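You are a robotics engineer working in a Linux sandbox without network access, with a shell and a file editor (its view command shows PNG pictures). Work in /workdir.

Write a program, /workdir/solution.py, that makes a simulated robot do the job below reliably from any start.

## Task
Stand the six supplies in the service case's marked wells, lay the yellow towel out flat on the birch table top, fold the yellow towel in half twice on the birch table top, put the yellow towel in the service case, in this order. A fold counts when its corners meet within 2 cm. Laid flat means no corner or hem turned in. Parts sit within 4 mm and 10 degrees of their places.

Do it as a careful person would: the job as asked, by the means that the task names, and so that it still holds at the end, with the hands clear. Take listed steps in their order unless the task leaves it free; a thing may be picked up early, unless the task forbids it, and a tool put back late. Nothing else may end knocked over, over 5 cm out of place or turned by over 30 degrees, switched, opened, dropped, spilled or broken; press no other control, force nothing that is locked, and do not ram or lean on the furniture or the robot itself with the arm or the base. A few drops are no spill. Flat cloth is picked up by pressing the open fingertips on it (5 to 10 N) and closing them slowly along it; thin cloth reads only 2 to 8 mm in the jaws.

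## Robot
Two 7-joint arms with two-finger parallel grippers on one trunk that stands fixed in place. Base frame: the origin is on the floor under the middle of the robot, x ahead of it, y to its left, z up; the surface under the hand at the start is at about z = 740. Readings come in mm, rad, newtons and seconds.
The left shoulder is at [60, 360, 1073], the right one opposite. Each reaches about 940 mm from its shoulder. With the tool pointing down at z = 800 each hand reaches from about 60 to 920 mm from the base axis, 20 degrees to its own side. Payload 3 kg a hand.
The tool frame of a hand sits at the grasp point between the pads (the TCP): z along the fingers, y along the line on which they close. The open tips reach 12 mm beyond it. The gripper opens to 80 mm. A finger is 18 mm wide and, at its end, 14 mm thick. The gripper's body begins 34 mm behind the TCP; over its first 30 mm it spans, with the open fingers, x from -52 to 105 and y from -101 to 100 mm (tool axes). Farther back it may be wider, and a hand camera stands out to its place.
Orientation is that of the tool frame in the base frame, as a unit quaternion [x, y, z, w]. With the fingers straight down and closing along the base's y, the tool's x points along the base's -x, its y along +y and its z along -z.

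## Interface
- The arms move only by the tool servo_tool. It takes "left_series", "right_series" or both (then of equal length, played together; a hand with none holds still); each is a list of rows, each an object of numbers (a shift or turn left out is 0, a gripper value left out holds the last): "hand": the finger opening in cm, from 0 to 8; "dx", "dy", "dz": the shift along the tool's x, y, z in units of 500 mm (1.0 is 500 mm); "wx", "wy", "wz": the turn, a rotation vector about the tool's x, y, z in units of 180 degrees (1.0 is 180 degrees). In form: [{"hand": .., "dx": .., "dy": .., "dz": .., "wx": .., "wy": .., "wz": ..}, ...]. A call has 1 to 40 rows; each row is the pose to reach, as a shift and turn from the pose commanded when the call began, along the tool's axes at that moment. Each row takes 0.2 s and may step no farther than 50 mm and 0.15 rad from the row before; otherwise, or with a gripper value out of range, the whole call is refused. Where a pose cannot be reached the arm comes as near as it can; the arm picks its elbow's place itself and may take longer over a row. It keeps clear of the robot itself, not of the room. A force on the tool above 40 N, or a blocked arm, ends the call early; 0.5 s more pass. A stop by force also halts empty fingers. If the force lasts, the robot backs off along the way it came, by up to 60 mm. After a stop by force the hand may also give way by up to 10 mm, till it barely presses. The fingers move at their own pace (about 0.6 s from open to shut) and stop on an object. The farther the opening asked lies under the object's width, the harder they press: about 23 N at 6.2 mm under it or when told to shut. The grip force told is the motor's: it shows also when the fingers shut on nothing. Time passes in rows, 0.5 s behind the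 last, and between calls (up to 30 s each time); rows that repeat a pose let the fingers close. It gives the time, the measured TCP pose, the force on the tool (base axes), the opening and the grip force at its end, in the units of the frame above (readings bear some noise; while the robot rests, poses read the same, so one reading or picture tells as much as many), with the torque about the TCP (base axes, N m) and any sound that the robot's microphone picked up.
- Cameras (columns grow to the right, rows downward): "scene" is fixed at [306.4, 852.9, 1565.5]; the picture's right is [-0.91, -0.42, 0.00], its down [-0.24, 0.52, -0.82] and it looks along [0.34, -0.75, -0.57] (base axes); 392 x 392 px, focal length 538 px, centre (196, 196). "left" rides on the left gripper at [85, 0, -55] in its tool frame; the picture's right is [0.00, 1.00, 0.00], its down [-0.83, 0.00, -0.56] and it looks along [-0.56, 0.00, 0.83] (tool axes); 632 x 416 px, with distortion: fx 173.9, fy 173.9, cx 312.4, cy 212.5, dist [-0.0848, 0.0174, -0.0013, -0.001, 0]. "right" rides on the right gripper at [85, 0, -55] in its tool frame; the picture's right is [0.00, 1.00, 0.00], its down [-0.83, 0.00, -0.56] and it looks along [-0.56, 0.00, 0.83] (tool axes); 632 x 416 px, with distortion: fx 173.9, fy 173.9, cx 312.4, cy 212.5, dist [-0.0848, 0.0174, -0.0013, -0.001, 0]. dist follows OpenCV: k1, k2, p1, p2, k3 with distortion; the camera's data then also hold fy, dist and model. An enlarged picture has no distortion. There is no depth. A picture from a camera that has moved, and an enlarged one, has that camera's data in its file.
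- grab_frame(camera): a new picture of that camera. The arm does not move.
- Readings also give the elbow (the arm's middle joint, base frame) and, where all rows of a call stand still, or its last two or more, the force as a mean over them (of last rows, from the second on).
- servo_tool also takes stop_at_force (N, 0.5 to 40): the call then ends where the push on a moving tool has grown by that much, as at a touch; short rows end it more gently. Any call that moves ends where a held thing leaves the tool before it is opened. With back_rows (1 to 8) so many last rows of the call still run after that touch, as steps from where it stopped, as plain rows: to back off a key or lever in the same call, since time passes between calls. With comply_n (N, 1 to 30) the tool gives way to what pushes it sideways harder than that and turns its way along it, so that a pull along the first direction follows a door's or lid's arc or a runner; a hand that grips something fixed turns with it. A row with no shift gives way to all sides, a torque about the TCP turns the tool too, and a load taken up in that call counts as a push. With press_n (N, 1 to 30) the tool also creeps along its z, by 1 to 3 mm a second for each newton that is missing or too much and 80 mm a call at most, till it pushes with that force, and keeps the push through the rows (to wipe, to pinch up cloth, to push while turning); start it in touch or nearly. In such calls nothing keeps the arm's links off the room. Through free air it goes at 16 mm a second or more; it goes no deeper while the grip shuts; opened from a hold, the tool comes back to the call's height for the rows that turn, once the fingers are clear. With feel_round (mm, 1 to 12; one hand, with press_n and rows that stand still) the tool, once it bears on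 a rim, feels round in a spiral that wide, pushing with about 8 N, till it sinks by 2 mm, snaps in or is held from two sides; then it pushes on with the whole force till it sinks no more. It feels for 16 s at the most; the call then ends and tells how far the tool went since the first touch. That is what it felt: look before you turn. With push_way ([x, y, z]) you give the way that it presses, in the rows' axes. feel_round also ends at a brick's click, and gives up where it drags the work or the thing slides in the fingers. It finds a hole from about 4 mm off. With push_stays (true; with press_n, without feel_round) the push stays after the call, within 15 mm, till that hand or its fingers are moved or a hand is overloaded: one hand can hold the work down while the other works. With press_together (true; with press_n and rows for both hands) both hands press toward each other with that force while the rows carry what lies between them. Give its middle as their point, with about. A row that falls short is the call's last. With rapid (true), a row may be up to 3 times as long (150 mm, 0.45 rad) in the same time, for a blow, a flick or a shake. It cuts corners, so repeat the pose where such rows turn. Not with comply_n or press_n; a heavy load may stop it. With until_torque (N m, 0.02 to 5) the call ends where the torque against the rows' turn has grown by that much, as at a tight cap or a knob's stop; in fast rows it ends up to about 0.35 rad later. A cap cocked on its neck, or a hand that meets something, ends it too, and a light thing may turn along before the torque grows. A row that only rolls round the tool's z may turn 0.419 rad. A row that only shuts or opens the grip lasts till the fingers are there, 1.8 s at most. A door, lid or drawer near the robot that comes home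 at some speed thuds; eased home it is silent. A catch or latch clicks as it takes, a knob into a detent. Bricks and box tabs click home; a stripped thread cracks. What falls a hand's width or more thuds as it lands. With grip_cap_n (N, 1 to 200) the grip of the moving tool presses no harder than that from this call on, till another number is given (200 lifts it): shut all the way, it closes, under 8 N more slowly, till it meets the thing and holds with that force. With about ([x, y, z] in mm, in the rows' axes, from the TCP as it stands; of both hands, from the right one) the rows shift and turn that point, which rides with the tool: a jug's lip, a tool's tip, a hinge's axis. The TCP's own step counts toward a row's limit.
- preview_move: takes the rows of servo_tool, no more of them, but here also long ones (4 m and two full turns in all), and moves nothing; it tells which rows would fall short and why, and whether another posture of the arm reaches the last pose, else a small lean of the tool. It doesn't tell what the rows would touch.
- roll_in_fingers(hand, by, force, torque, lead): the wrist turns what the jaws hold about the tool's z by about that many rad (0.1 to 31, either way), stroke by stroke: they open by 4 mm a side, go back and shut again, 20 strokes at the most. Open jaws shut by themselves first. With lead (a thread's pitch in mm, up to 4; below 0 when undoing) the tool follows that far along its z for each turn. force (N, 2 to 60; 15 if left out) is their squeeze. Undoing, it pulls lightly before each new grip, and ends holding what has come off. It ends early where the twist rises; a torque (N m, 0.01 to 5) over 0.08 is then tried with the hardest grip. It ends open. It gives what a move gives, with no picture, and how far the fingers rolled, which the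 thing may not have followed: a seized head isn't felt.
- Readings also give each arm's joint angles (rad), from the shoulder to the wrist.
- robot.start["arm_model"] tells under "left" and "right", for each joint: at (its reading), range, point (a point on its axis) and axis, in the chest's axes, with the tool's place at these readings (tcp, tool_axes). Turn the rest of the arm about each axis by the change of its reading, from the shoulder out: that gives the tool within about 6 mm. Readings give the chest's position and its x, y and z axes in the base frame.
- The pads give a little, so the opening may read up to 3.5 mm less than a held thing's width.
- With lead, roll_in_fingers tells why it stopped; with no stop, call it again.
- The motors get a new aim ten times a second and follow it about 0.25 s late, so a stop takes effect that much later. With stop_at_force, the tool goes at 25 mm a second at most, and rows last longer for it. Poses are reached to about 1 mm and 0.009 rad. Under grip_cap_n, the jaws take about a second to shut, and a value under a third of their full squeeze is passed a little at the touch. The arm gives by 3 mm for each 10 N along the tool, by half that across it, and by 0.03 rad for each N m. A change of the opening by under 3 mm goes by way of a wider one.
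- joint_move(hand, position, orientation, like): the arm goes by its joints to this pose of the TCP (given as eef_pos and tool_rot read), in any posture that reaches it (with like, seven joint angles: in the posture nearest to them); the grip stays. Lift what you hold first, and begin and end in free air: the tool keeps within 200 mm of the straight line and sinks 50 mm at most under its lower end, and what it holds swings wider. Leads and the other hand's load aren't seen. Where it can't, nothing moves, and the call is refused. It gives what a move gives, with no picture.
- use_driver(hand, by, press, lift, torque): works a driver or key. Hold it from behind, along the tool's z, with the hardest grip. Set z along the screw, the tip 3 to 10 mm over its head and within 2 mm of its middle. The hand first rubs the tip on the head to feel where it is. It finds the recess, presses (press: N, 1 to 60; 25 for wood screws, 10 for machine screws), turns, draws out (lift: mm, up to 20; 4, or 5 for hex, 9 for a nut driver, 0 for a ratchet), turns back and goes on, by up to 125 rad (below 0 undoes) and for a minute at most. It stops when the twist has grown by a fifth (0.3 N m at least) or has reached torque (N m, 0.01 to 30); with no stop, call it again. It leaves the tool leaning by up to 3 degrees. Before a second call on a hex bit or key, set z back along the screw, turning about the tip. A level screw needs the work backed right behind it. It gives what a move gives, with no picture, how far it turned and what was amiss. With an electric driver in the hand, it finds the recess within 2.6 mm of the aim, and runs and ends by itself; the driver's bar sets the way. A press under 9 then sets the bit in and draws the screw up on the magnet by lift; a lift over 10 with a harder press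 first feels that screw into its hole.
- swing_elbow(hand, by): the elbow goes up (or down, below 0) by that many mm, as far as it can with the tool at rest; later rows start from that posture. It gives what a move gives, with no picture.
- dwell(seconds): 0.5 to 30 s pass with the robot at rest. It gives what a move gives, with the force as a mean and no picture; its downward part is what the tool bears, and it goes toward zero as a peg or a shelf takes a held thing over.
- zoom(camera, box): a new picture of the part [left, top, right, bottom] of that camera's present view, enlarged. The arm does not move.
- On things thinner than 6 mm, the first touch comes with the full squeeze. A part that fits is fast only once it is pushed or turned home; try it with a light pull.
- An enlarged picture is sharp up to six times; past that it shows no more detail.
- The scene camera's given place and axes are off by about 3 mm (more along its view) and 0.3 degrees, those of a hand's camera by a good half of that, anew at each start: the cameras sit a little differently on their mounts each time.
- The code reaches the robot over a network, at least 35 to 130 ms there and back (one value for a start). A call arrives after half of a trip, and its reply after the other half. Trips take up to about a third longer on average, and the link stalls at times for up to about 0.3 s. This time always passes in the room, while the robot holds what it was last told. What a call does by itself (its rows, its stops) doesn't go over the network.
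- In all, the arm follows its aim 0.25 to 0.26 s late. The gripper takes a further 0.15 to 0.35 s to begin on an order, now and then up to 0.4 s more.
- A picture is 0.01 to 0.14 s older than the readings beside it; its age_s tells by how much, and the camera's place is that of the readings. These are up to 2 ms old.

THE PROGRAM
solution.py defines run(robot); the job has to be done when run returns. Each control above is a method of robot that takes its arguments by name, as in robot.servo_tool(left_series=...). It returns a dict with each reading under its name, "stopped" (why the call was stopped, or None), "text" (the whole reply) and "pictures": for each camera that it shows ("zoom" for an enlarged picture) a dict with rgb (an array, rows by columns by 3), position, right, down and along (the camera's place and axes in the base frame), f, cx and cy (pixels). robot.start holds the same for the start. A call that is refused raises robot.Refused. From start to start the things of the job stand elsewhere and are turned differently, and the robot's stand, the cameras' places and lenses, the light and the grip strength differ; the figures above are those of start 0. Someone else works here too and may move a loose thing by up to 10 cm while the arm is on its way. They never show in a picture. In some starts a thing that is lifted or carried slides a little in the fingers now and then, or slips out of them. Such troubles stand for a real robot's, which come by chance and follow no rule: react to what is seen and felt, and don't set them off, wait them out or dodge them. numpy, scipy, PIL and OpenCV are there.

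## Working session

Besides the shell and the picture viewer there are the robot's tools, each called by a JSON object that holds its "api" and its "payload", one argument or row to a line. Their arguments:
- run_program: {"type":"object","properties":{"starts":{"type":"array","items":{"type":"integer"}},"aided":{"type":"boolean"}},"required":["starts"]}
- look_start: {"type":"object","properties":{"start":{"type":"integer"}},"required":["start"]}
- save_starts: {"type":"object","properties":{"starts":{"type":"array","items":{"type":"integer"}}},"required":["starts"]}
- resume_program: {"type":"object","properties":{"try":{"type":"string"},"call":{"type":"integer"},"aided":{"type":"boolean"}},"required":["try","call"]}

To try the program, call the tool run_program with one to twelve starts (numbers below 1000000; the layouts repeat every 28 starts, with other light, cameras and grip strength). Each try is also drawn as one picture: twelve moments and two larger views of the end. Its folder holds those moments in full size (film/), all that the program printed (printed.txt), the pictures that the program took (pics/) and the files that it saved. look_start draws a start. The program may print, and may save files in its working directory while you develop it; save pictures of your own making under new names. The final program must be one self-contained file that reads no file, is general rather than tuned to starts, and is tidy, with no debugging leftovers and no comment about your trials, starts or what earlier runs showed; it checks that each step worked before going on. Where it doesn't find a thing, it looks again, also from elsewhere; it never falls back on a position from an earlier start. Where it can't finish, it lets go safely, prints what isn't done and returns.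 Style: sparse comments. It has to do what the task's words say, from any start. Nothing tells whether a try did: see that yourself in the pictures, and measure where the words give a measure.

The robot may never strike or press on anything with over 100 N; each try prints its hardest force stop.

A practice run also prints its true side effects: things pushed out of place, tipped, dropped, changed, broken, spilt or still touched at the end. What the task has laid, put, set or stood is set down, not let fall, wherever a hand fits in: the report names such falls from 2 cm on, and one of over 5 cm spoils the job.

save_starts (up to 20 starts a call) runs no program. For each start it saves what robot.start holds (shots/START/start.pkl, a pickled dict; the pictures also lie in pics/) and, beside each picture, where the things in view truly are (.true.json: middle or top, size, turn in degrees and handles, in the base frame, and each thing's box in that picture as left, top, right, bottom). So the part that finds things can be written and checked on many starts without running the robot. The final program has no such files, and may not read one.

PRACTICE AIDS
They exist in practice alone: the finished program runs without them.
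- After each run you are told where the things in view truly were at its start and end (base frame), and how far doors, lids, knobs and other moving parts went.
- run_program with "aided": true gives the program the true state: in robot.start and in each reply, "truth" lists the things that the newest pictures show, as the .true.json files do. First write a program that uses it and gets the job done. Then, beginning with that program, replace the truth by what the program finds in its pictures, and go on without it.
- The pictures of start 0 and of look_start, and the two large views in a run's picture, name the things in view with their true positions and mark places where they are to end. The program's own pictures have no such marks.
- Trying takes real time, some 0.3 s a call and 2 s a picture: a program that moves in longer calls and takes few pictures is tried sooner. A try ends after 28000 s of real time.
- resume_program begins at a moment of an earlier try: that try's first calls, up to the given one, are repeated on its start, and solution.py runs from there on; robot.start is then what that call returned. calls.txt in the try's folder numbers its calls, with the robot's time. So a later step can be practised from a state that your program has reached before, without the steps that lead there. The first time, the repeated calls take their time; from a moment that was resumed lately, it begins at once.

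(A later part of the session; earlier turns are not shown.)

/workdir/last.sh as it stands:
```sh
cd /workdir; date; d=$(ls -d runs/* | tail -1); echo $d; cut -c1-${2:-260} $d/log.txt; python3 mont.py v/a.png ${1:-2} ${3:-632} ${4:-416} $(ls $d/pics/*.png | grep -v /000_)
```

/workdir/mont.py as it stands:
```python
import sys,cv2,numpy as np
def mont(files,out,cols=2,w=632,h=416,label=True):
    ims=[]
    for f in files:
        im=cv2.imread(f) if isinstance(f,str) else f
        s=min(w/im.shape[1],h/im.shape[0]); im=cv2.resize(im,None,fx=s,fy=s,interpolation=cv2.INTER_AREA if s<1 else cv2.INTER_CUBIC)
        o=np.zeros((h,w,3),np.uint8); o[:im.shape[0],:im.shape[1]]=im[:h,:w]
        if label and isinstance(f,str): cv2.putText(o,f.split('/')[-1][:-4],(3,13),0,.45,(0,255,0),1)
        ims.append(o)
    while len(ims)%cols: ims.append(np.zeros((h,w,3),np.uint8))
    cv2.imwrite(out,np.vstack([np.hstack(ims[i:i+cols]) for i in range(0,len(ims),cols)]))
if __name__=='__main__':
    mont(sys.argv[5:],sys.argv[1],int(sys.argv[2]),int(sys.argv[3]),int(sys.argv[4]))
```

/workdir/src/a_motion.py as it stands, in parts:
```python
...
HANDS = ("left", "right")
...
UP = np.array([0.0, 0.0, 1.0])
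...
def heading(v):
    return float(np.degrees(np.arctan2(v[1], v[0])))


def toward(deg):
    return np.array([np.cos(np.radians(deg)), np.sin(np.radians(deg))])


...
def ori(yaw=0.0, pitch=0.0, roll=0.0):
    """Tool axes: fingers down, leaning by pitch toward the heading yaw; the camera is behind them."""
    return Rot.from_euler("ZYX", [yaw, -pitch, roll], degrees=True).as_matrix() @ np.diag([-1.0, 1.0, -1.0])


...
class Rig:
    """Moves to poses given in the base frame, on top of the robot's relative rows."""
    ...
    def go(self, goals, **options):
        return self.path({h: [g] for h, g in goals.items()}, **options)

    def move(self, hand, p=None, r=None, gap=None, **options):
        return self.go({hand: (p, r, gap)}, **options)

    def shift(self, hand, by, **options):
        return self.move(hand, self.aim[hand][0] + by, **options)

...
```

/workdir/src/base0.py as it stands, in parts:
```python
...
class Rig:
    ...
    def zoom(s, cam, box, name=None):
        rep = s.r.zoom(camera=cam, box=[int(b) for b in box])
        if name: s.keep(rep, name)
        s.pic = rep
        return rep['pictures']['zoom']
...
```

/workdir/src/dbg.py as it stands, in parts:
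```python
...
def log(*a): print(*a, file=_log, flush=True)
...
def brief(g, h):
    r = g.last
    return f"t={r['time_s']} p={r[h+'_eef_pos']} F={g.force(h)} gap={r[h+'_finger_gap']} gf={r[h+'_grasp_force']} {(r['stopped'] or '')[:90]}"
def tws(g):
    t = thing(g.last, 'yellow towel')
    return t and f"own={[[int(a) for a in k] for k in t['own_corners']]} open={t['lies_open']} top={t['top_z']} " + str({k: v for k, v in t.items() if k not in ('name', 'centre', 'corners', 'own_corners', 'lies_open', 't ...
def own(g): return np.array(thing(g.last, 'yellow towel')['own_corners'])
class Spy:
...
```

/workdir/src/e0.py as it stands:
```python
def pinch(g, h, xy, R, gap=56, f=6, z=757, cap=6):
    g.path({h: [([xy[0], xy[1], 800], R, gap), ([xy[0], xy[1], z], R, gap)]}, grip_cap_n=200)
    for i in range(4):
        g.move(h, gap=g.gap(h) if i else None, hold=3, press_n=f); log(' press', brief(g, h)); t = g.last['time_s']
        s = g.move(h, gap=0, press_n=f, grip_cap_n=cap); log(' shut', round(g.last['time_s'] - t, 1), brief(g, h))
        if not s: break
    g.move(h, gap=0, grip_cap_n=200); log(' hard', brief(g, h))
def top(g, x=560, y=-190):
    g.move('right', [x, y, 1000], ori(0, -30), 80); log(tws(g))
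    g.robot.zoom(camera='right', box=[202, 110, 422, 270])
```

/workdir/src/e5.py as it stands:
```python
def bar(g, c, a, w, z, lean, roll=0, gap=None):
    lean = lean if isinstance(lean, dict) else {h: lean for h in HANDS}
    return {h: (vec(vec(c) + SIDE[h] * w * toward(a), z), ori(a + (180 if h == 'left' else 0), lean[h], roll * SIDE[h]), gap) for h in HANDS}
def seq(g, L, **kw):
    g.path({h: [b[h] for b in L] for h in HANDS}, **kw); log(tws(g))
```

```bash
cd /workdir && bash last.sh 3 200 500 330
```

```text
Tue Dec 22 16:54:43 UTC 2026
runs/022_start2
own=[[466, 164, 742], [461, -148, 758], [464, -156, 741], [462, 158, 741]] open=0.51 top=758.0 
   left None t=252.0 p=[448.1, 4.5, 755.8] F=[0.34 1.38 5.9 ] gap=60.3 gf=0.1 
   right None t=252.0 p=[325.4, 5.4, 755.9] F=[-1.5  -0.85  6.51] gap=60.2 gf=0.1 
own=[[466, 164, 742], [461, -148, 758], [464, -156, 741], [462, 158, 741]] open=0.51 top=758.0 
   left 44 t=253.9 p=[447.6, 4.0, 755.7] F=[ 0.3 -0.8  6.6] gap=43.8 gf=0.1 
   right 44 t=253.9 p=[326.0, 6.3, 755.5] F=[-3.  -1.7 14.2] gap=43.7 gf=0.1 
own=[[468, 154, 742], [461, -140, 758], [464, -148, 741], [464, 149, 741]] open=0.48 top=758.0 
   left 0 t=258.4 p=[447.4, 3.9, 755.7] F=[-0.4  0.9  7.1] gap=4.5 gf=5.6 
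   right 0 t=258.4 p=[326.9, 6.3, 755.8] F=[-0.4 -1.6 11. ] gap=5.9 gf=7.2 
own=[[468, 135, 741], [455, -128, 758], [455, -146, 741], [456, 144, 741]] open=0.44 top=761.0 
   left 0 t=259.2 p=[447.4, 3.9, 755.7] F=[0.16 1.16 7.07] gap=4.5 gf=5.9 
   right 0 t=259.2 p=[326.8, 6.0, 755.9] F=[0.03 0.16 7.68] gap=5.9 gf=6.8 
own=[[468, 135, 741], [455, -128, 758], [455, -146, 741], [456, 144, 741]] open=0.44 top=761.0 
own=[[460, 11, 778], [462, -27, 776], [407, -32, 741], [395, 31, 741]] open=0.1 top=925.0 
t=263.0 p=[450.5, 5.9, 922.0] F=[-1.16 -0.07  0.04] gap=2.4 gf=40.3 
t=263.0 p=[321.5, 4.1, 923.7] F=[ 0.87  0.21 -0.02] gap=5.7 gf=4.6 
own=[[473, 112, 774], [480, 83, 774], [379, 37, 741], [389, 84, 741]] open=0.12 top=924.0 
own=[[478, 101, 742], [462, 81, 741], [378, 38, 741], [389, 85, 741]] open=0.19 top=855.0 
own=[[481, 49, 748], [473, 33, 741], [380, 36, 741], [381, 91, 741]] open=0.28 top=778.0 
own=[[481, 52, 748], [473, 34, 741], [380, 37, 741], [381, 91, 741]] open=0.28 top=774.0 
   [18] left hand out of reach, approached as far as the arm can: row 6 (row 6: joint 1, 2 at its end (1 is at the shoulder); short by 10.0 mm and 0.052 rad)
own=[[479, 46, 749], [476, 26, 741], [382, 42, 741], [385, 91, 748]] open=0.31 top=773.0 
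own=[[479, 46, 749], [476, 26, 741], [382, 42, 741], [385, 91, 748]] open=0.31 top=772.0 
```

View /workdir/v/a.png

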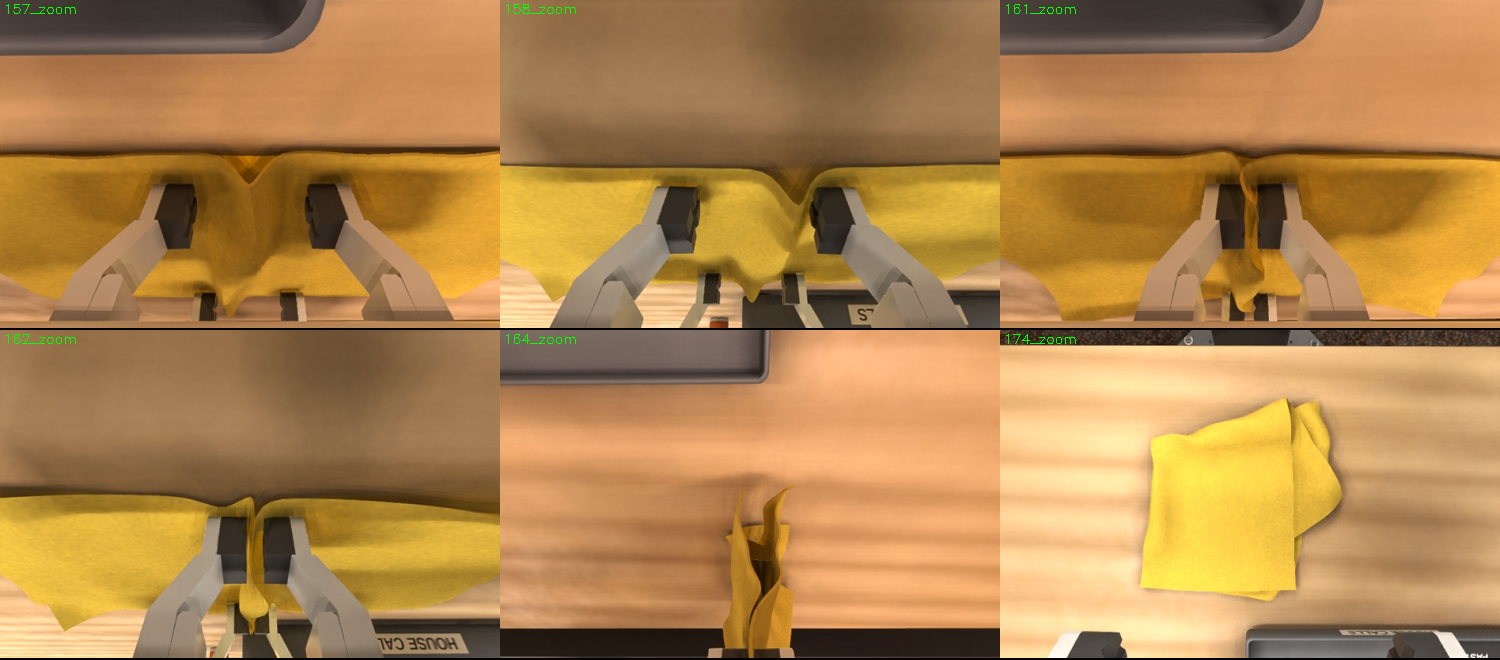

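```bash
cd /workdir && python3 - <<'EOF'
import pickle
s=pickle.load(open('shots/2/start.pkl','rb'))
import pprint; pprint.pprint(s['arm_model'],width=200,compact=True)
EOF
cat > src/e7.py <<'EOF'
def both(g, gap=None, **kw):
    gap = gap if isinstance(gap, dict) else {h: gap for h in HANDS}
    s = g.go({h: (None, None, gap[h]) for h in HANDS}, **kw)
    for h in HANDS: log('  ', h, gap[h], brief(g, h))
    log(tws(g)); return s
def run(robot):
    robot = Spy(robot)
    g = Rig(robot)
    K = own(g)[:, :2]
    A, B = (K[0] + K[3]) / 2, (K[1] + K[2]) / 2; a = heading(A - B) - 90; m = (A + B) / 2 - [0, 2]
    c = m - 77 * toward(a); w = 63
    L = {'left': 3, 'right': 15}
    b = bar(g, c, a, w, 830, L, 0, 60)
    g.go({'right': b['right']}); g.go({'left': b['left']})
    seq(g, [bar(g, c, a, w, 759, L, 0, 60)])
    both(g, hold=5, press_n=8)
    both(g, 48, press_n=8)
    both(g, dict(left=None, right=0), press_n=8)
    robot.zoom(camera='left', box=[162, 140, 462, 340])
    for i in range(2):
        g.shift('right', 25 * UP, step=8); log(brief(g, 'left'), tws(g))
        robot.zoom(camera='left', box=[162, 140, 462, 340])
    g.move('left', gap=0, press_n=8); log(brief(g, 'left'), tws(g))
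    robot.zoom(camera='left', box=[162, 140, 462, 340])
    seq(g, [bar(g, c, a, w, 820, 9), bar(g, c, a, w, 925, 9)], step=15, hold=3)
    for h in HANDS: log(brief(g, h))
    robot.zoom(camera='left', box=[162, 60, 462, 260])
    seq(g, [bar(g, [400, 170], 0, w, 920, 9)], step=15, turn=0.08, hold=4)
    seq(g, [bar(g, [400, 170], 0, w, 885, 9), bar(g, [400, 80], 0, w, 850, 9)], step=10)
    seq(g, [bar(g, [400, -10], 0, w, 763, 9, 18)], step=10)
    seq(g, [bar(g, [400, -10], 0, w, 763, 9, 18, 30)], hold=1)
    seq(g, [bar(g, [400, -70], 0, w, 764, 9, 0, 60), bar(g, [400, -70], 0, w, 900, 9, 0, 60)], step=10)
    g.move('left', [520, 300, 950], ori(-150))
    top(g, 450, 50)
EOF
cat src/a_motion.py src/dbg.py src/e0.py src/e5.py src/e7.py > solution.py
```

```text
{'left': {'at': [0.11065, 0.16022, 0.0733, 1.91096, -0.01326, 1.07093, 0.18972],
          'axis': [[0.0, 0.0, -1.0], [0.1104, 0.9939, 0.0], [-0.1586, 0.0176, -0.9872], [0.1819, 0.9832, -0.0117], [-0.8619, 0.1652, 0.4794], [0.1882, 0.9821, -0.0001], [0.0001, 0.0, 1.0]],
          'point': [[60.0, 360.0, 0.0], [60.0, 360.0, 0.0], [110.1, 354.4, 311.9], [190.2, 339.5, 298.8], [560.2, 269.7, 187.1], [560.2, 269.7, 187.1], [646.6, 253.1, 80.1]],
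          'range': [[-2.86234, 2.86234], [-1.72788, 1.72788], [-2.86234, 2.86234], [0.10472, 3.03687], [-2.86234, 2.86234], [-0.57596, 3.12414], [-3.64774, 2.07694]],
          'slides': [False, False, False, False, False, False, False],
          'tcp': [646.6, 253.1, -19.9],
          'tool_axes': [[-1.0, -0.0004, 0.0001], [-0.0004, 1.0, 0.0], [-0.0001, 0.0, -1.0]]},
 'right': {'at': [0.1117, -0.09809, 0.09512, 2.1937, 0.01082, 1.04563, 0.20054],
           'axis': [[0.0, 0.0, 1.0], [-0.1115, 0.9938, 0.0], [-0.0972, -0.0109, 0.9952], [-0.2048, 0.9788, -0.0093], [0.8478, 0.1727, -0.5015], [-0.1996, 0.9799, 0.0], [-0.0001, 0.0, -1.0]],
           'point': [[60.0, -360.0, 0.0], [60.0, -360.0, 0.0], [29.3, -363.4, 314.5], [109.6, -346.6, 322.5], [475.5, -271.1, 201.3], [475.5, -271.1, 201.3], [561.7, -253.6, 94.3]],
           'range': [[-2.86234, 2.86234], [-1.72788, 1.72788], [-2.86234, 2.86234], [0.10472, 3.03687], [-2.86234, 2.86234], [-0.57596, 3.12414], [-3.64774, 2.07694]],
           'slides': [False, False, False, False, False, False, False],
           'tcp': [561.7, -253.6, -5.7],
           'tool_axes': [[-1.0, -0.0003, 0.0001], [-0.0004, 1.0, 0.0], [-0.0001, 0.0, -1.0]]}}
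```

{"api": "resume_program", "payload": {
  "try": "019_start2",
  "call": 114,
  "aided": true
}}

```text
start 2: the program ran to its end; ended at 297 s after 23 calls; force stops 0; side effects: none; picture: runs/023_start2/film.png
truly, at the start (base frame, mm): air duster can middle [805.0, 205.0, 789.0], turned -64.0 degrees; screen cleaner bottle middle [754.0, 69.0, 781.0], turned 169.0 degrees; foam swab tube middle [799.0, 270.0, 782.0], turned -26.0 degrees; thermal paste jar middle [711.0, -44.0, 763.0], turned -108.0 degrees; fan oil bottle middle [814.0, 135.0, 773.0], turned -86.0 degrees; solder coil tube middle [792.0, 16.0, 776.0], turned -65.0 degrees; yellow towel middle [572.0, -133.0, 759.0], its own corners [[688.0, -130.0, 744.0], [641.0, -169.0, 741.0], [538.0, -218.0, 741.0], [514.0, -4.0, 741.0]], 29% lying open; birch table top top [661.0, 65.0, 740.0], turned 90.0 degrees; service case top [621.0, 97.0, 747.0], turned 90.0 degrees; tube shield middle [739.0, 355.0, 771.0], turned -90.0 degrees; service case middle [621.0, 140.0, 756.0], turned -90.0 degrees; fuse cap middle [683.0, 355.0, 753.0], turned -90.0 degrees; amplifier knob middle [627.0, 355.0, 749.0], turned -110.0 degrees; amplifier knob middle [571.0, 355.0, 749.0], turned -65.0 degrees; tube shield middle [795.0, 355.0, 771.0], turned -90.0 degrees; amplifier knob middle [627.0, 415.0, 749.0], turned -30.0 degrees
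truly, at the end (base frame, mm): air duster can middle [805.0, 205.0, 789.0], turned -64.0 degrees; screen cleaner bottle middle [754.0, 69.0, 781.0], turned 169.0 degrees; foam swab tube middle [799.0, 270.0, 782.0], turned -26.0 degrees; thermal paste jar middle [711.0, -44.0, 763.0], turned -108.0 degrees; fan oil bottle middle [814.0, 135.0, 773.0], turned -86.0 degrees; solder coil tube middle [792.0, 16.0, 776.0], turned -65.0 degrees; yellow towel middle [404.0, 27.0, 744.0], its own corners [[467.0, 109.0, 744.0], [464.0, 51.0, 741.0], [488.0, 105.0, 744.0], [460.0, 108.0, 742.0]], 28% lying open; birch table top top [661.0, 65.0, 740.0], turned 90.0 degrees; service case top [621.0, 97.0, 747.0], turned 90.0 degrees; amplifier knob middle [571.0, 355.0, 749.0], turned -65.0 degrees; amplifier knob middle [627.0, 355.0, 749.0], turned -110.0 degrees; amplifier knob middle [571.0, 415.0, 749.0], turned -130.0 degrees; service case middle [621.0, 140.0, 756.0], turned -90.0 degrees; amplifier knob middle [627.0, 415.0, 749.0], turned -30.0 degrees; fuse cap middle [683.0, 355.0, 753.0], turned -90.0 degrees; amplifier knob middle [683.0, 415.0, 749.0], turned -80.0 degrees
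```

```bash
cd /workdir && bash last.sh 3 200 500 330
```

```text
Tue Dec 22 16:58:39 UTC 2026
runs/023_start2
own=[[466, 164, 742], [461, -148, 758], [464, -156, 741], [462, 158, 741]] open=0.51 top=758.0 
   left None t=252.8 p=[447.9, 2.2, 755.2] F=[0.26 1.02 6.95] gap=60.3 gf=0.1 
   right None t=252.8 p=[325.8, 3.6, 756.1] F=[ 0.07 -1.58  6.83] gap=60.1 gf=0.3 
own=[[466, 164, 742], [461, -148, 758], [464, -156, 741], [462, 158, 741]] open=0.51 top=758.0 
   left 48 t=254.9 p=[448.2, 1.9, 755.3] F=[-0.9  0.1  6.9] gap=46.2 gf=1.2 
   right 48 t=254.9 p=[326.1, 4.1, 755.9] F=[-1.1 -0.8  7.9] gap=46.6 gf=1.4 
own=[[469, 156, 742], [461, -141, 758], [464, -150, 741], [464, 151, 741]] open=0.48 top=758.0 
   left None t=261.3 p=[446.8, 1.7, 755.2] F=[-1.7  0.8  8.9] gap=46.3 gf=1.9 
   right 0 t=261.3 p=[327.2, 4.6, 756.3] F=[2.1 1.2 5.7] gap=2.9 gf=40.3 
own=[[449, 153, 742], [446, -140, 758], [449, -150, 741], [446, 147, 741]] open=0.45 top=767.0 
t=263.3 p=[446.3, 1.6, 755.3] F=[-2.4  0.   8.4] gap=46.3 gf=0.9  own=[[443, 152, 742], [451, -141, 758], [454, -151, 741], [441, 146, 741]] open=0.45 top=782.0 
   [10] right hand out of reach, approached as far as the arm can: row 4 (row 4: the arm would meet the other arm; short by 9.0 mm and 0.0 rad)
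t=264.8 p=[446.3, 1.7, 755.3] F=[-2.9 -1.   8.8] gap=45.8 gf=0.3  own=[[440, 150, 742], [448, -141, 758], [452, -150, 741], [437, 145, 741]] open=0.44 top=797.0 
t=270.5 p=[447.5, 0.9, 755.5] F=[-0.7 -1.1  7.6] gap=4.7 gf=6.7  own=[[449, 137, 742], [459, -122, 757], [460, -137, 741], [445, 133, 741]] open=0.42 top=796.0 
own=[[445, 14, 767], [468, -31, 794], [472, -9, 769], [440, 9, 767]] open=0.07 top=928.0 
t=274.2 p=[449.7, 4.6, 922.1] F=[-0.99  0.24 -0.1 ] gap=4.8 gf=6.4 
t=274.2 p=[321.6, 4.2, 924.5] F=[ 0.82 -0.1   0.11] gap=2.9 gf=40.2 
own=[[464, 177, 766], [479, 123, 795], [490, 150, 770], [459, 170, 766]] open=0.08 top=926.0 
own=[[465, 175, 741], [463, 98, 741], [489, 159, 744], [460, 170, 741]] open=0.18 top=857.0 
own=[[461, 129, 742], [462, 63, 741], [485, 118, 744], [456, 126, 741]] open=0.25 top=770.0 
own=[[459, 133, 741], [461, 66, 741], [483, 121, 744], [454, 129, 741]] open=0.27 top=767.0 
own=[[467, 109, 744], [464, 51, 741], [488, 105, 744], [460, 108, 742]] open=0.28 top=758.0 
own=[[467, 109, 744], [464, 51, 741], [488, 105, 744], [460, 108, 742]] open=0.28 top=758.0 
```

View /workdir/v/a.png

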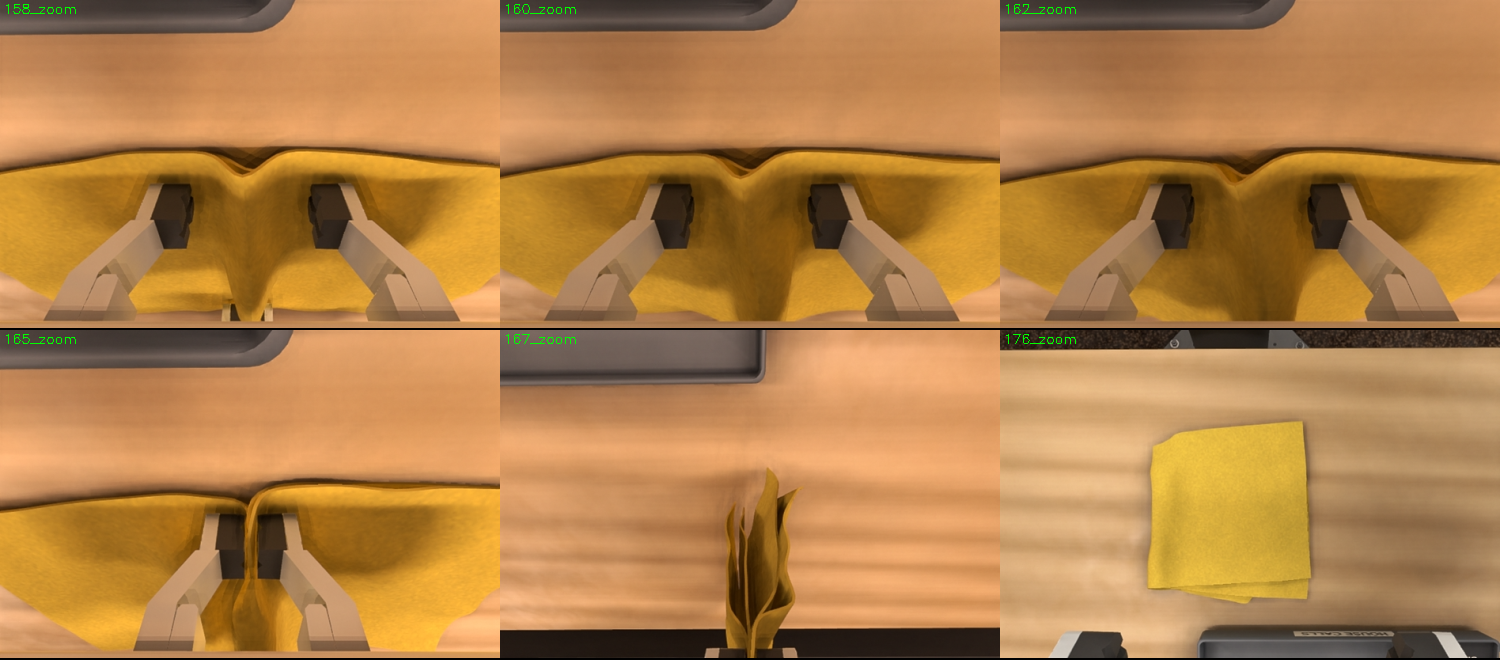

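```bash
cd /workdir
cat >> src/e5.py <<'EOF'
def both(g, gap=None, **kw):
    gap = gap if isinstance(gap, dict) else {h: gap for h in HANDS}
    s = g.go({h: (None, None, gap[h]) for h in HANDS}, **kw)
    for h in HANDS: log('  ', h, gap[h], brief(g, h))
    log(tws(g)); return s
EOF
cat > src/e7.py <<'EOF'
def run(robot):
    robot = Spy(robot)
    g = Rig(robot)
    K = own(g)[:, :2]
    A, B = (K[0] + K[3]) / 2, (K[1] + K[2]) / 2; a = heading(A - B) - 90; m = (A + B) / 2 - [0, 2]
    c = m - 77 * toward(a); w = 63
    L = {'left': 9, 'right': 9}
    b = bar(g, c, a, w, 830, L, 0, 50)
    g.go({'right': b['right']}); g.go({'left': b['left']})
    seq(g, [bar(g, c, a, w, 759, L, 0, 50)])
    both(g, hold=5, press_n=8)
    both(g, dict(left=38, right=30), press_n=8)
    both(g, dict(left=None, right=14), press_n=8)
    for h in HANDS: robot.zoom(camera=h, box=[162, 140, 462, 340])
    both(g, 0, press_n=8)
    for h in HANDS: robot.zoom(camera=h, box=[162, 140, 462, 340])
    seq(g, [bar(g, c, a, w, 800, 9)], step=15, hold=3)
    seq(g, [bar(g, c, a, w, 925, 9)], step=15, hold=3)
    for h in HANDS: log(brief(g, h))
    robot.zoom(camera='left', box=[162, 60, 462, 260])
    seq(g, [bar(g, [400, 0], 90, w, 925, 12)], step=15, turn=0.1)
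    seq(g, [bar(g, [205, 0], 90, w, 925, 12, -15)], step=15, hold=3)
    seq(g, [bar(g, [205, 0], 90, w, 830, 12, -15)], step=15)
    seq(g, [bar(g, [320, 0], 90, w, 785, 12, -18)], step=10)
    seq(g, [bar(g, [450, 0], 90, w, 764, 12, -18)], step=10)
    seq(g, [bar(g, [450, 0], 90, w, 764, 12, -18, 30)], hold=1)
    seq(g, [bar(g, [455, 0], 90, w, 900, 12, 0, 30)], step=15)
    g.move('left', [450, 300, 950], ori(-90))
    top(g, 450, 0)
EOF
cat src/a_motion.py src/dbg.py src/e0.py src/e5.py src/e7.py > solution.py
```

```text
(no output)
```

{"api": "resume_program", "payload": {
  "try": "019_start2",
  "call": 114,
  "aided": true
}}

```text
start 2: the program ran to its end; ended at 294 s after 24 calls; force stops 2, the hardest at 40 N; side effects: none; picture: runs/024_start2/film.png
truly, at the start (base frame, mm): air duster can middle [805.0, 205.0, 789.0], turned -64.0 degrees; screen cleaner bottle middle [754.0, 69.0, 781.0], turned 169.0 degrees; foam swab tube middle [799.0, 270.0, 782.0], turned -26.0 degrees; thermal paste jar middle [711.0, -44.0, 763.0], turned -108.0 degrees; fan oil bottle middle [814.0, 135.0, 773.0], turned -86.0 degrees; solder coil tube middle [792.0, 16.0, 776.0], turned -65.0 degrees; yellow towel middle [572.0, -133.0, 759.0], its own corners [[688.0, -130.0, 744.0], [641.0, -169.0, 741.0], [538.0, -218.0, 741.0], [514.0, -4.0, 741.0]], 29% lying open; birch table top top [661.0, 65.0, 740.0], turned 90.0 degrees; service case top [621.0, 97.0, 747.0], turned 90.0 degrees; tube shield middle [739.0, 355.0, 771.0], turned -90.0 degrees; service case middle [621.0, 140.0, 756.0], turned -90.0 degrees; fuse cap middle [683.0, 355.0, 753.0], turned -90.0 degrees; amplifier knob middle [627.0, 355.0, 749.0], turned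 -110.0 degrees; amplifier knob middle [571.0, 355.0, 749.0], turned -65.0 degrees; tube shield middle [795.0, 355.0, 771.0], turned -90.0 degrees; amplifier knob middle [627.0, 415.0, 749.0], turned -30.0 degrees
truly, at the end (base frame, mm): air duster can middle [805.0, 205.0, 789.0], turned -64.0 degrees; screen cleaner bottle middle [754.0, 69.0, 781.0], turned 169.0 degrees; foam swab tube middle [799.0, 270.0, 782.0], turned -26.0 degrees; thermal paste jar middle [711.0, -44.0, 763.0], turned -108.0 degrees; fan oil bottle middle [814.0, 135.0, 773.0], turned -86.0 degrees; solder coil tube middle [792.0, 16.0, 776.0], turned -65.0 degrees; yellow towel middle [362.0, -11.0, 745.0], its own corners [[294.0, 77.0, 742.0], [299.0, 75.0, 741.0], [254.0, 7.0, 746.0], [255.0, 4.0, 747.0]], 30% lying open; birch table top top [661.0, 65.0, 740.0], turned 90.0 degrees; service case top [628.0, 98.0, 747.0], turned 92.0 degrees; amplifier knob middle [571.0, 355.0, 749.0], turned -65.0 degrees; amplifier knob middle [571.0, 415.0, 749.0], turned -130.0 degrees; amplifier knob middle [627.0, 355.0, 749.0], turned -110.0 degrees; service case middle [627.0, 141.0, 756.0], turned -88.0 degrees; amplifier knob middle [627.0, 415.0, 749.0], turned -30.0 degrees; fuse cap middle [683.0, 355.0, 753.0], turned -90.0 degrees; amplifier knob middle [683.0, 415.0, 749.0], turned -80.0 degrees
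```

```bash
cd /workdir && bash last.sh 3 200 500 330
```

```text
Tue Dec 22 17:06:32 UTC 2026
runs/024_start2
own=[[466, 164, 742], [461, -148, 758], [464, -156, 741], [462, 158, 741]] open=0.51 top=758.0 
   left None t=251.9 p=[447.6, 1.7, 756.1] F=[0.61 1.83 5.97] gap=50.3 gf=0.1 
   right None t=251.9 p=[325.8, 3.6, 755.5] F=[-1.17 -1.35  6.36] gap=50.2 gf=0.0 
own=[[466, 164, 742], [461, -148, 758], [464, -156, 741], [462, 158, 741]] open=0.51 top=758.0 
   left 38 t=254.7 p=[447.2, 1.2, 756.0] F=[0.5 0.8 8.8] gap=36.3 gf=1.8 
   right 30 t=254.7 p=[326.3, 3.3, 755.3] F=[-0.4 -0.4  6.1] gap=28.2 gf=0.8 
own=[[466, 156, 742], [458, -142, 758], [461, -151, 741], [462, 151, 741]] open=0.49 top=758.0 
   left None t=256.9 p=[447.3, 1.2, 756.1] F=[ 0.2  0.3 10.1] gap=36.8 gf=1.8 
   right 14 t=256.9 p=[326.3, 4.1, 755.1] F=[1.7 1.8 8.3] gap=14.1 gf=0.0 
own=[[462, 156, 742], [451, -142, 758], [454, -151, 741], [459, 151, 741]] open=0.48 top=759.0 
   left 0 t=262.7 p=[447.1, 1.6, 756.0] F=[-1.4  0.8  9.8] gap=2.7 gf=7.8 
   right 0 t=262.7 p=[326.1, 3.7, 755.0] F=[0.5 0.7 8.9] gap=3.3 gf=40.4 
own=[[471, 142, 741], [458, -129, 756], [453, -150, 741], [461, 147, 741]] open=0.46 top=761.0 
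own=[[466, 129, 741], [457, -116, 757], [453, -137, 741], [456, 134, 741]] open=0.43 top=801.0 
own=[[461, 15, 767], [453, -17, 772], [427, 11, 743], [421, 12, 744]] open=0.07 top=927.0 
t=268.0 p=[448.9, 3.5, 922.7] F=[-4.01 -0.07  0.12] gap=2.6 gf=7.4 
t=268.0 p=[324.0, 1.9, 925.2] F=[ 3.62  0.01 -0.32] gap=3.3 gf=40.0 
own=[[390, 76, 769], [433, 70, 778], [423, 13, 741], [404, 18, 741]] open=0.09 top=927.0 
own=[[187, 79, 773], [222, 70, 776], [187, 3, 730], [186, 3, 733]] open=0.09 top=928.0 
own=[[188, 79, 676], [228, 70, 681], [192, 3, 632], [189, 2, 635]] open=0.08 top=831.0 
own=[[215, 79, 698], [239, 74, 697], [218, 11, 652], [217, 8, 656]] open=0.21 top=787.0 
   [19] stopped in row 14 (left hand): the force on the tool passed its limit at 40 N (the readings are from after the stop); the commanded pose is now the measured one
own=[[288, 77, 742], [294, 75, 741], [249, 7, 746], [250, 4, 747]] open=0.28 top=772.0 
   [20] stopped in row 2 (left hand): the force on the tool passed its limit at 40 N (the readings are from after the stop); the commanded pose is now the measured one
own=[[294, 77, 742], [299, 75, 741], [254, 7, 746], [255, 4, 747]] open=0.3 top=770.0 
own=[[294, 77, 742], [299, 75, 741], [254, 7, 746], [255, 4, 747]] open=0.3 top=770.0 
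own=[[294, 77, 742], [299, 75, 741], [254, 7, 746], [255, 4, 747]] open=0.3 top=770.0 
```

View /workdir/v/a.png

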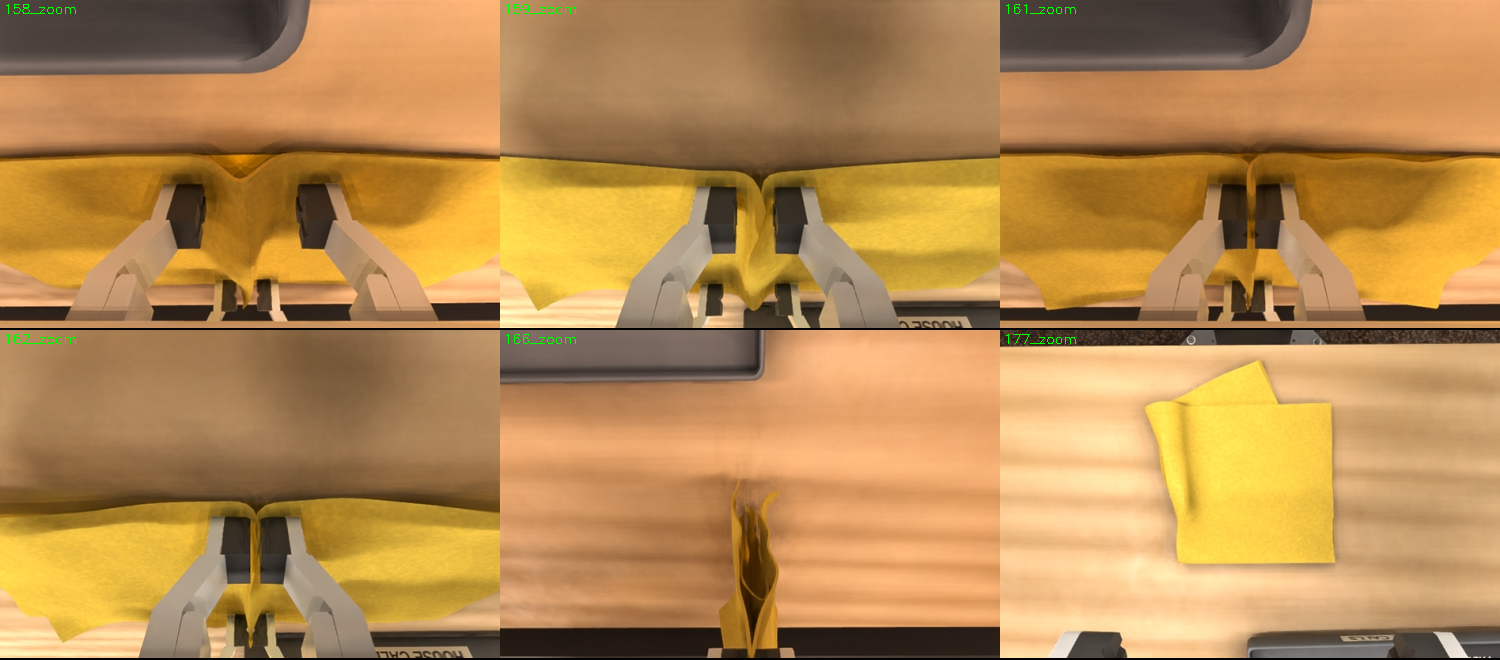

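```bash
cd /workdir && cat > src/e7.py <<'EOF'
def run(robot):
    robot = Spy(robot)
    g = Rig(robot)
    K = own(g)[:, :2]
    A, B = (K[0] + K[3]) / 2, (K[1] + K[2]) / 2; a = heading(A - B) - 90; m = (A + B) / 2 - [0, 2]
    c = m - 77 * toward(a); w = 63
    L = {'left': 9, 'right': 9}
    b = bar(g, c, a, w, 830, L, 0, 50)
    g.go({'right': b['right']}); g.go({'left': b['left']})
    seq(g, [bar(g, c, a, w, 759, L, 0, 50)])
    both(g, hold=5, press_n=8)
    both(g, dict(left=38, right=30), press_n=8)
    both(g, dict(left=None, right=0), press_n=8)
    robot.zoom(camera='left', box=[162, 140, 462, 340])
    p = g.aim['right'][0]
    for up, inn in ((25, 1), (50, 8)):
        g.move('right', p + [inn, 0, up], ori(a, 9 + up * 0.25), step=10); log(brief(g, 'right'), tws(g))
        robot.zoom(camera='left', box=[162, 140, 462, 340])
    g.move('left', gap=0, press_n=8); log(brief(g, 'left'), tws(g))
    robot.zoom(camera='left', box=[162, 140, 462, 340])
    seq(g, [bar(g, c, a, w, 810, 12)], step=15, hold=3)
    seq(g, [bar(g, c, a, w, 925, 9)], step=15, hold=3)
    for h in HANDS: log(brief(g, h))
    robot.zoom(camera='left', box=[162, 60, 462, 260])
    seq(g, [bar(g, [400, 0], 90, w, 925, 12)], step=15, turn=0.1)
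    seq(g, [bar(g, [205, 0], 90, w, 925, 12, -15)], step=15, hold=3)
    seq(g, [bar(g, [205, 0], 90, w, 830, 12, -15)], step=15)
    seq(g, [bar(g, [320, 0], 90, w, 785, 12, -10)], step=10)
    seq(g, [bar(g, [425, 0], 90, w, 764, 10, 0)], step=10)
    seq(g, [bar(g, [425, 0], 90, w, 764, 10, 0, 30)], hold=1)
    seq(g, [bar(g, [425, 0], 90, w, 900, 12, 0, 30)], step=15)
    g.move('left', [450, 300, 950], ori(-90))
    top(g, 450, 0)
EOF
cat src/a_motion.py src/dbg.py src/e0.py src/e5.py src/e7.py > solution.py
```

```text
(no output)
```

{"api": "resume_program", "payload": {
  "try": "019_start2",
  "call": 114,
  "aided": true
}}

```text
start 2: the program ran to its end; ended at 301 s after 26 calls; force stops 0; side effects: none; picture: runs/025_start2/film.png
truly, at the start (base frame, mm): air duster can middle [805.0, 205.0, 789.0], turned -64.0 degrees; screen cleaner bottle middle [754.0, 69.0, 781.0], turned 169.0 degrees; foam swab tube middle [799.0, 270.0, 782.0], turned -26.0 degrees; thermal paste jar middle [711.0, -44.0, 763.0], turned -108.0 degrees; fan oil bottle middle [814.0, 135.0, 773.0], turned -86.0 degrees; solder coil tube middle [792.0, 16.0, 776.0], turned -65.0 degrees; yellow towel middle [572.0, -133.0, 759.0], its own corners [[688.0, -130.0, 744.0], [641.0, -169.0, 741.0], [538.0, -218.0, 741.0], [514.0, -4.0, 741.0]], 29% lying open; birch table top top [661.0, 65.0, 740.0], turned 90.0 degrees; service case top [621.0, 97.0, 747.0], turned 90.0 degrees; tube shield middle [739.0, 355.0, 771.0], turned -90.0 degrees; service case middle [621.0, 140.0, 756.0], turned -90.0 degrees; fuse cap middle [683.0, 355.0, 753.0], turned -90.0 degrees; amplifier knob middle [627.0, 355.0, 749.0], turned -110.0 degrees; amplifier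 knob middle [571.0, 355.0, 749.0], turned -65.0 degrees; tube shield middle [795.0, 355.0, 771.0], turned -90.0 degrees; amplifier knob middle [627.0, 415.0, 749.0], turned -30.0 degrees
truly, at the end (base frame, mm): air duster can middle [805.0, 205.0, 789.0], turned -64.0 degrees; screen cleaner bottle middle [754.0, 69.0, 781.0], turned 169.0 degrees; foam swab tube middle [799.0, 270.0, 782.0], turned -26.0 degrees; thermal paste jar middle [711.0, -44.0, 763.0], turned -108.0 degrees; fan oil bottle middle [814.0, 135.0, 773.0], turned -86.0 degrees; solder coil tube middle [792.0, 16.0, 776.0], turned -65.0 degrees; yellow towel middle [329.0, -27.0, 746.0], its own corners [[288.0, 95.0, 741.0], [289.0, 85.0, 741.0], [202.0, -98.0, 729.0], [228.0, -139.0, 743.0]], 37% lying open; birch table top top [661.0, 65.0, 740.0], turned 90.0 degrees; service case top [621.0, 97.0, 747.0], turned 90.0 degrees; amplifier knob middle [571.0, 355.0, 749.0], turned -65.0 degrees; amplifier knob middle [571.0, 415.0, 749.0], turned -130.0 degrees; amplifier knob middle [627.0, 355.0, 749.0], turned -110.0 degrees; service case middle [621.0, 140.0, 756.0], turned -90.0 degrees; amplifier knob middle [627.0, 415.0, 749.0], turned -30.0 degrees; fuse cap middle [683.0, 355.0, 753.0], turned -90.0 degrees; amplifier knob middle [683.0, 415.0, 749.0], turned -80.0 degrees
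```

```bash
cd /workdir && bash last.sh 3 200 500 330
```

```text
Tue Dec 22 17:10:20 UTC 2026
runs/025_start2
own=[[466, 164, 742], [461, -148, 758], [464, -156, 741], [462, 158, 741]] open=0.51 top=758.0 
   left None t=251.9 p=[447.6, 1.7, 756.1] F=[0.59 1.81 5.94] gap=50.3 gf=0.1 
   right None t=251.9 p=[326.0, 3.7, 755.1] F=[-1.01 -1.51  6.49] gap=50.2 gf=0.9 
own=[[466, 164, 742], [461, -148, 758], [464, -156, 741], [462, 158, 741]] open=0.51 top=758.0 
   left 38 t=254.5 p=[447.2, 0.9, 756.1] F=[-0.3  0.9  9.7] gap=36.4 gf=1.6 
   right 30 t=254.5 p=[326.1, 4.1, 755.3] F=[ 0.2 -1.1  9. ] gap=28.3 gf=2.0 
own=[[466, 156, 742], [457, -142, 758], [461, -151, 741], [463, 151, 741]] open=0.49 top=758.0 
   left None t=260.7 p=[447.1, 1.2, 756.1] F=[-1.9  0.4 10.5] gap=36.4 gf=1.6 
   right 0 t=260.7 p=[326.1, 3.9, 755.2] F=[1.9 0.3 8.7] gap=1.9 gf=9.1 
own=[[460, 157, 742], [450, -142, 758], [453, -151, 741], [457, 151, 741]] open=0.47 top=759.0 
t=262.8 p=[326.0, 4.2, 778.2] F=[ 0.4 -0.4 -0.5] gap=1.8 gf=8.2  own=[[462, 156, 742], [449, -141, 758], [453, -151, 741], [460, 151, 741]] open=0.47 top=781.0 
t=264.6 p=[333.7, 4.1, 803.5] F=[ 0.6 -0.3 -1.4] gap=1.8 gf=8.2  own=[[462, 156, 743], [444, -140, 757], [448, -151, 741], [460, 151, 741]] open=0.44 top=807.0 
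t=270.3 p=[447.2, 1.3, 756.1] F=[0.1 0.4 9. ] gap=3.1 gf=7.0  own=[[471, 141, 741], [450, -130, 757], [447, -150, 741], [461, 147, 741]] open=0.43 top=807.0 
own=[[483, 119, 741], [454, -114, 757], [447, -151, 741], [461, 147, 741]] open=0.44 top=812.0 
own=[[469, 16, 769], [456, -16, 776], [383, -74, 741], [353, 93, 741]] open=0.15 top=926.0 
t=275.2 p=[449.1, 2.6, 923.5] F=[-0.52  0.22 -0.01] gap=2.7 gf=7.0 
t=275.2 p=[323.2, 2.2, 925.0] F=[ 0.72 -0.19 -0.05] gap=1.8 gf=8.7 
own=[[390, 78, 770], [413, 73, 777], [416, -83, 741], [300, 23, 741]] open=0.14 top=928.0 
own=[[187, 81, 771], [208, 73, 776], [280, -69, 741], [166, -60, 693]] open=0.14 top=928.0 
own=[[187, 80, 676], [210, 72, 681], [193, -95, 594], [164, -21, 678]] open=0.15 top=833.0 
own=[[230, 90, 695], [242, 79, 698], [221, -86, 609], [187, -117, 641]] open=0.23 top=788.0 
own=[[288, 95, 741], [289, 85, 741], [202, -98, 731], [229, -139, 743]] open=0.35 top=770.0 
own=[[288, 95, 741], [289, 85, 741], [202, -98, 729], [228, -139, 743]] open=0.37 top=769.0 
own=[[288, 95, 741], [289, 85, 741], [202, -98, 729], [228, -139, 743]] open=0.37 top=769.0 
own=[[288, 95, 741], [289, 85, 741], [202, -98, 729], [228, -139, 743]] open=0.37 top=769.0 
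```

View /workdir/v/a.png

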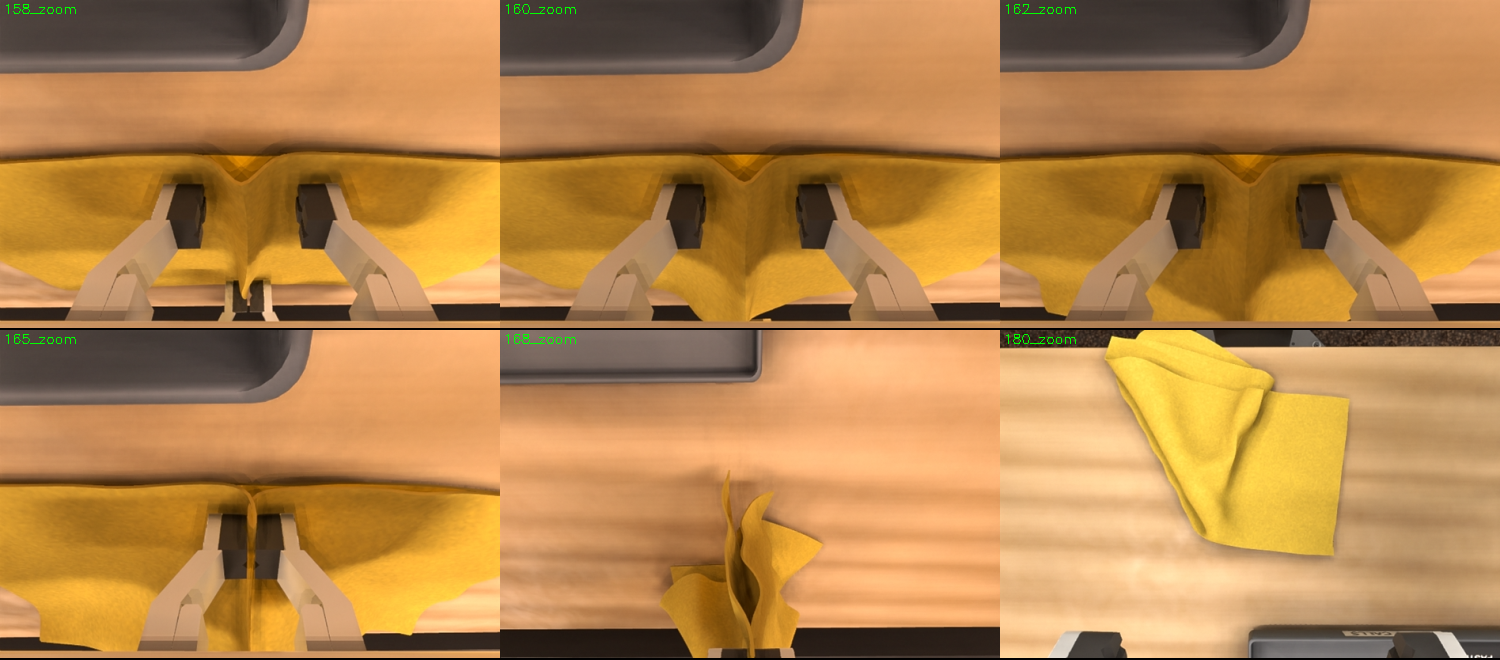

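```bash
cd /workdir && sed -i 's/c = m - 77 \* toward(a); w = 63/c = m - 81 * toward(a); w = 68/; s/L = {.left.: 9, .right.: 9}/L = {"left": 6, "right": 6}/' src/e7.py && sed -i "s/^    p = g.aim\['right'\]\[0\]/    robot.zoom(camera='right', box=[162, 140, 462, 340]); p = g.aim['right'][0]/" src/e7.py && cat src/a_motion.py src/dbg.py src/e0.py src/e5.py src/e7.py > solution.py
```

```text
(no output)
```

{"api": "resume_program", "payload": {
  "try": "019_start2",
  "call": 114,
  "aided": true
}}

```text
start 2: the program ran to its end; ended at 303 s after 27 calls; force stops 0; side effects: none; picture: runs/026_start2/film.png
truly, at the start (base frame, mm): air duster can middle [805.0, 205.0, 789.0], turned -64.0 degrees; screen cleaner bottle middle [754.0, 69.0, 781.0], turned 169.0 degrees; foam swab tube middle [799.0, 270.0, 782.0], turned -26.0 degrees; thermal paste jar middle [711.0, -44.0, 763.0], turned -108.0 degrees; fan oil bottle middle [814.0, 135.0, 773.0], turned -86.0 degrees; solder coil tube middle [792.0, 16.0, 776.0], turned -65.0 degrees; yellow towel middle [572.0, -133.0, 759.0], its own corners [[688.0, -130.0, 744.0], [641.0, -169.0, 741.0], [538.0, -218.0, 741.0], [514.0, -4.0, 741.0]], 29% lying open; birch table top top [661.0, 65.0, 740.0], turned 90.0 degrees; service case top [621.0, 97.0, 747.0], turned 90.0 degrees; tube shield middle [739.0, 355.0, 771.0], turned -90.0 degrees; service case middle [621.0, 140.0, 756.0], turned -90.0 degrees; fuse cap middle [683.0, 355.0, 753.0], turned -90.0 degrees; amplifier knob middle [627.0, 355.0, 749.0], turned -110.0 degrees; amplifier knob middle [571.0, 355.0, 749.0], turned -65.0 degrees; tube shield middle [795.0, 355.0, 771.0], turned -90.0 degrees; amplifier knob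 middle [627.0, 415.0, 749.0], turned -30.0 degrees
truly, at the end (base frame, mm): air duster can middle [805.0, 205.0, 789.0], turned -64.0 degrees; screen cleaner bottle middle [754.0, 69.0, 781.0], turned 169.0 degrees; foam swab tube middle [799.0, 270.0, 782.0], turned -26.0 degrees; thermal paste jar middle [711.0, -44.0, 763.0], turned -108.0 degrees; fan oil bottle middle [814.0, 135.0, 773.0], turned -86.0 degrees; solder coil tube middle [792.0, 16.0, 776.0], turned -65.0 degrees; yellow towel middle [348.0, -15.0, 745.0], its own corners [[285.0, 80.0, 741.0], [301.0, 85.0, 741.0], [227.0, -31.0, 746.0], [231.0, -29.0, 749.0]], 31% lying open; birch table top top [661.0, 65.0, 740.0], turned 90.0 degrees; service case top [621.0, 97.0, 747.0], turned 90.0 degrees; amplifier knob middle [571.0, 355.0, 749.0], turned -65.0 degrees; amplifier knob middle [571.0, 415.0, 749.0], turned -130.0 degrees; amplifier knob middle [627.0, 355.0, 749.0], turned -110.0 degrees; service case middle [621.0, 140.0, 756.0], turned -90.0 degrees; amplifier knob middle [627.0, 415.0, 749.0], turned -30.0 degrees; fuse cap middle [683.0, 355.0, 753.0], turned -90.0 degrees; amplifier knob middle [683.0, 415.0, 749.0], turned -80.0 degrees
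```

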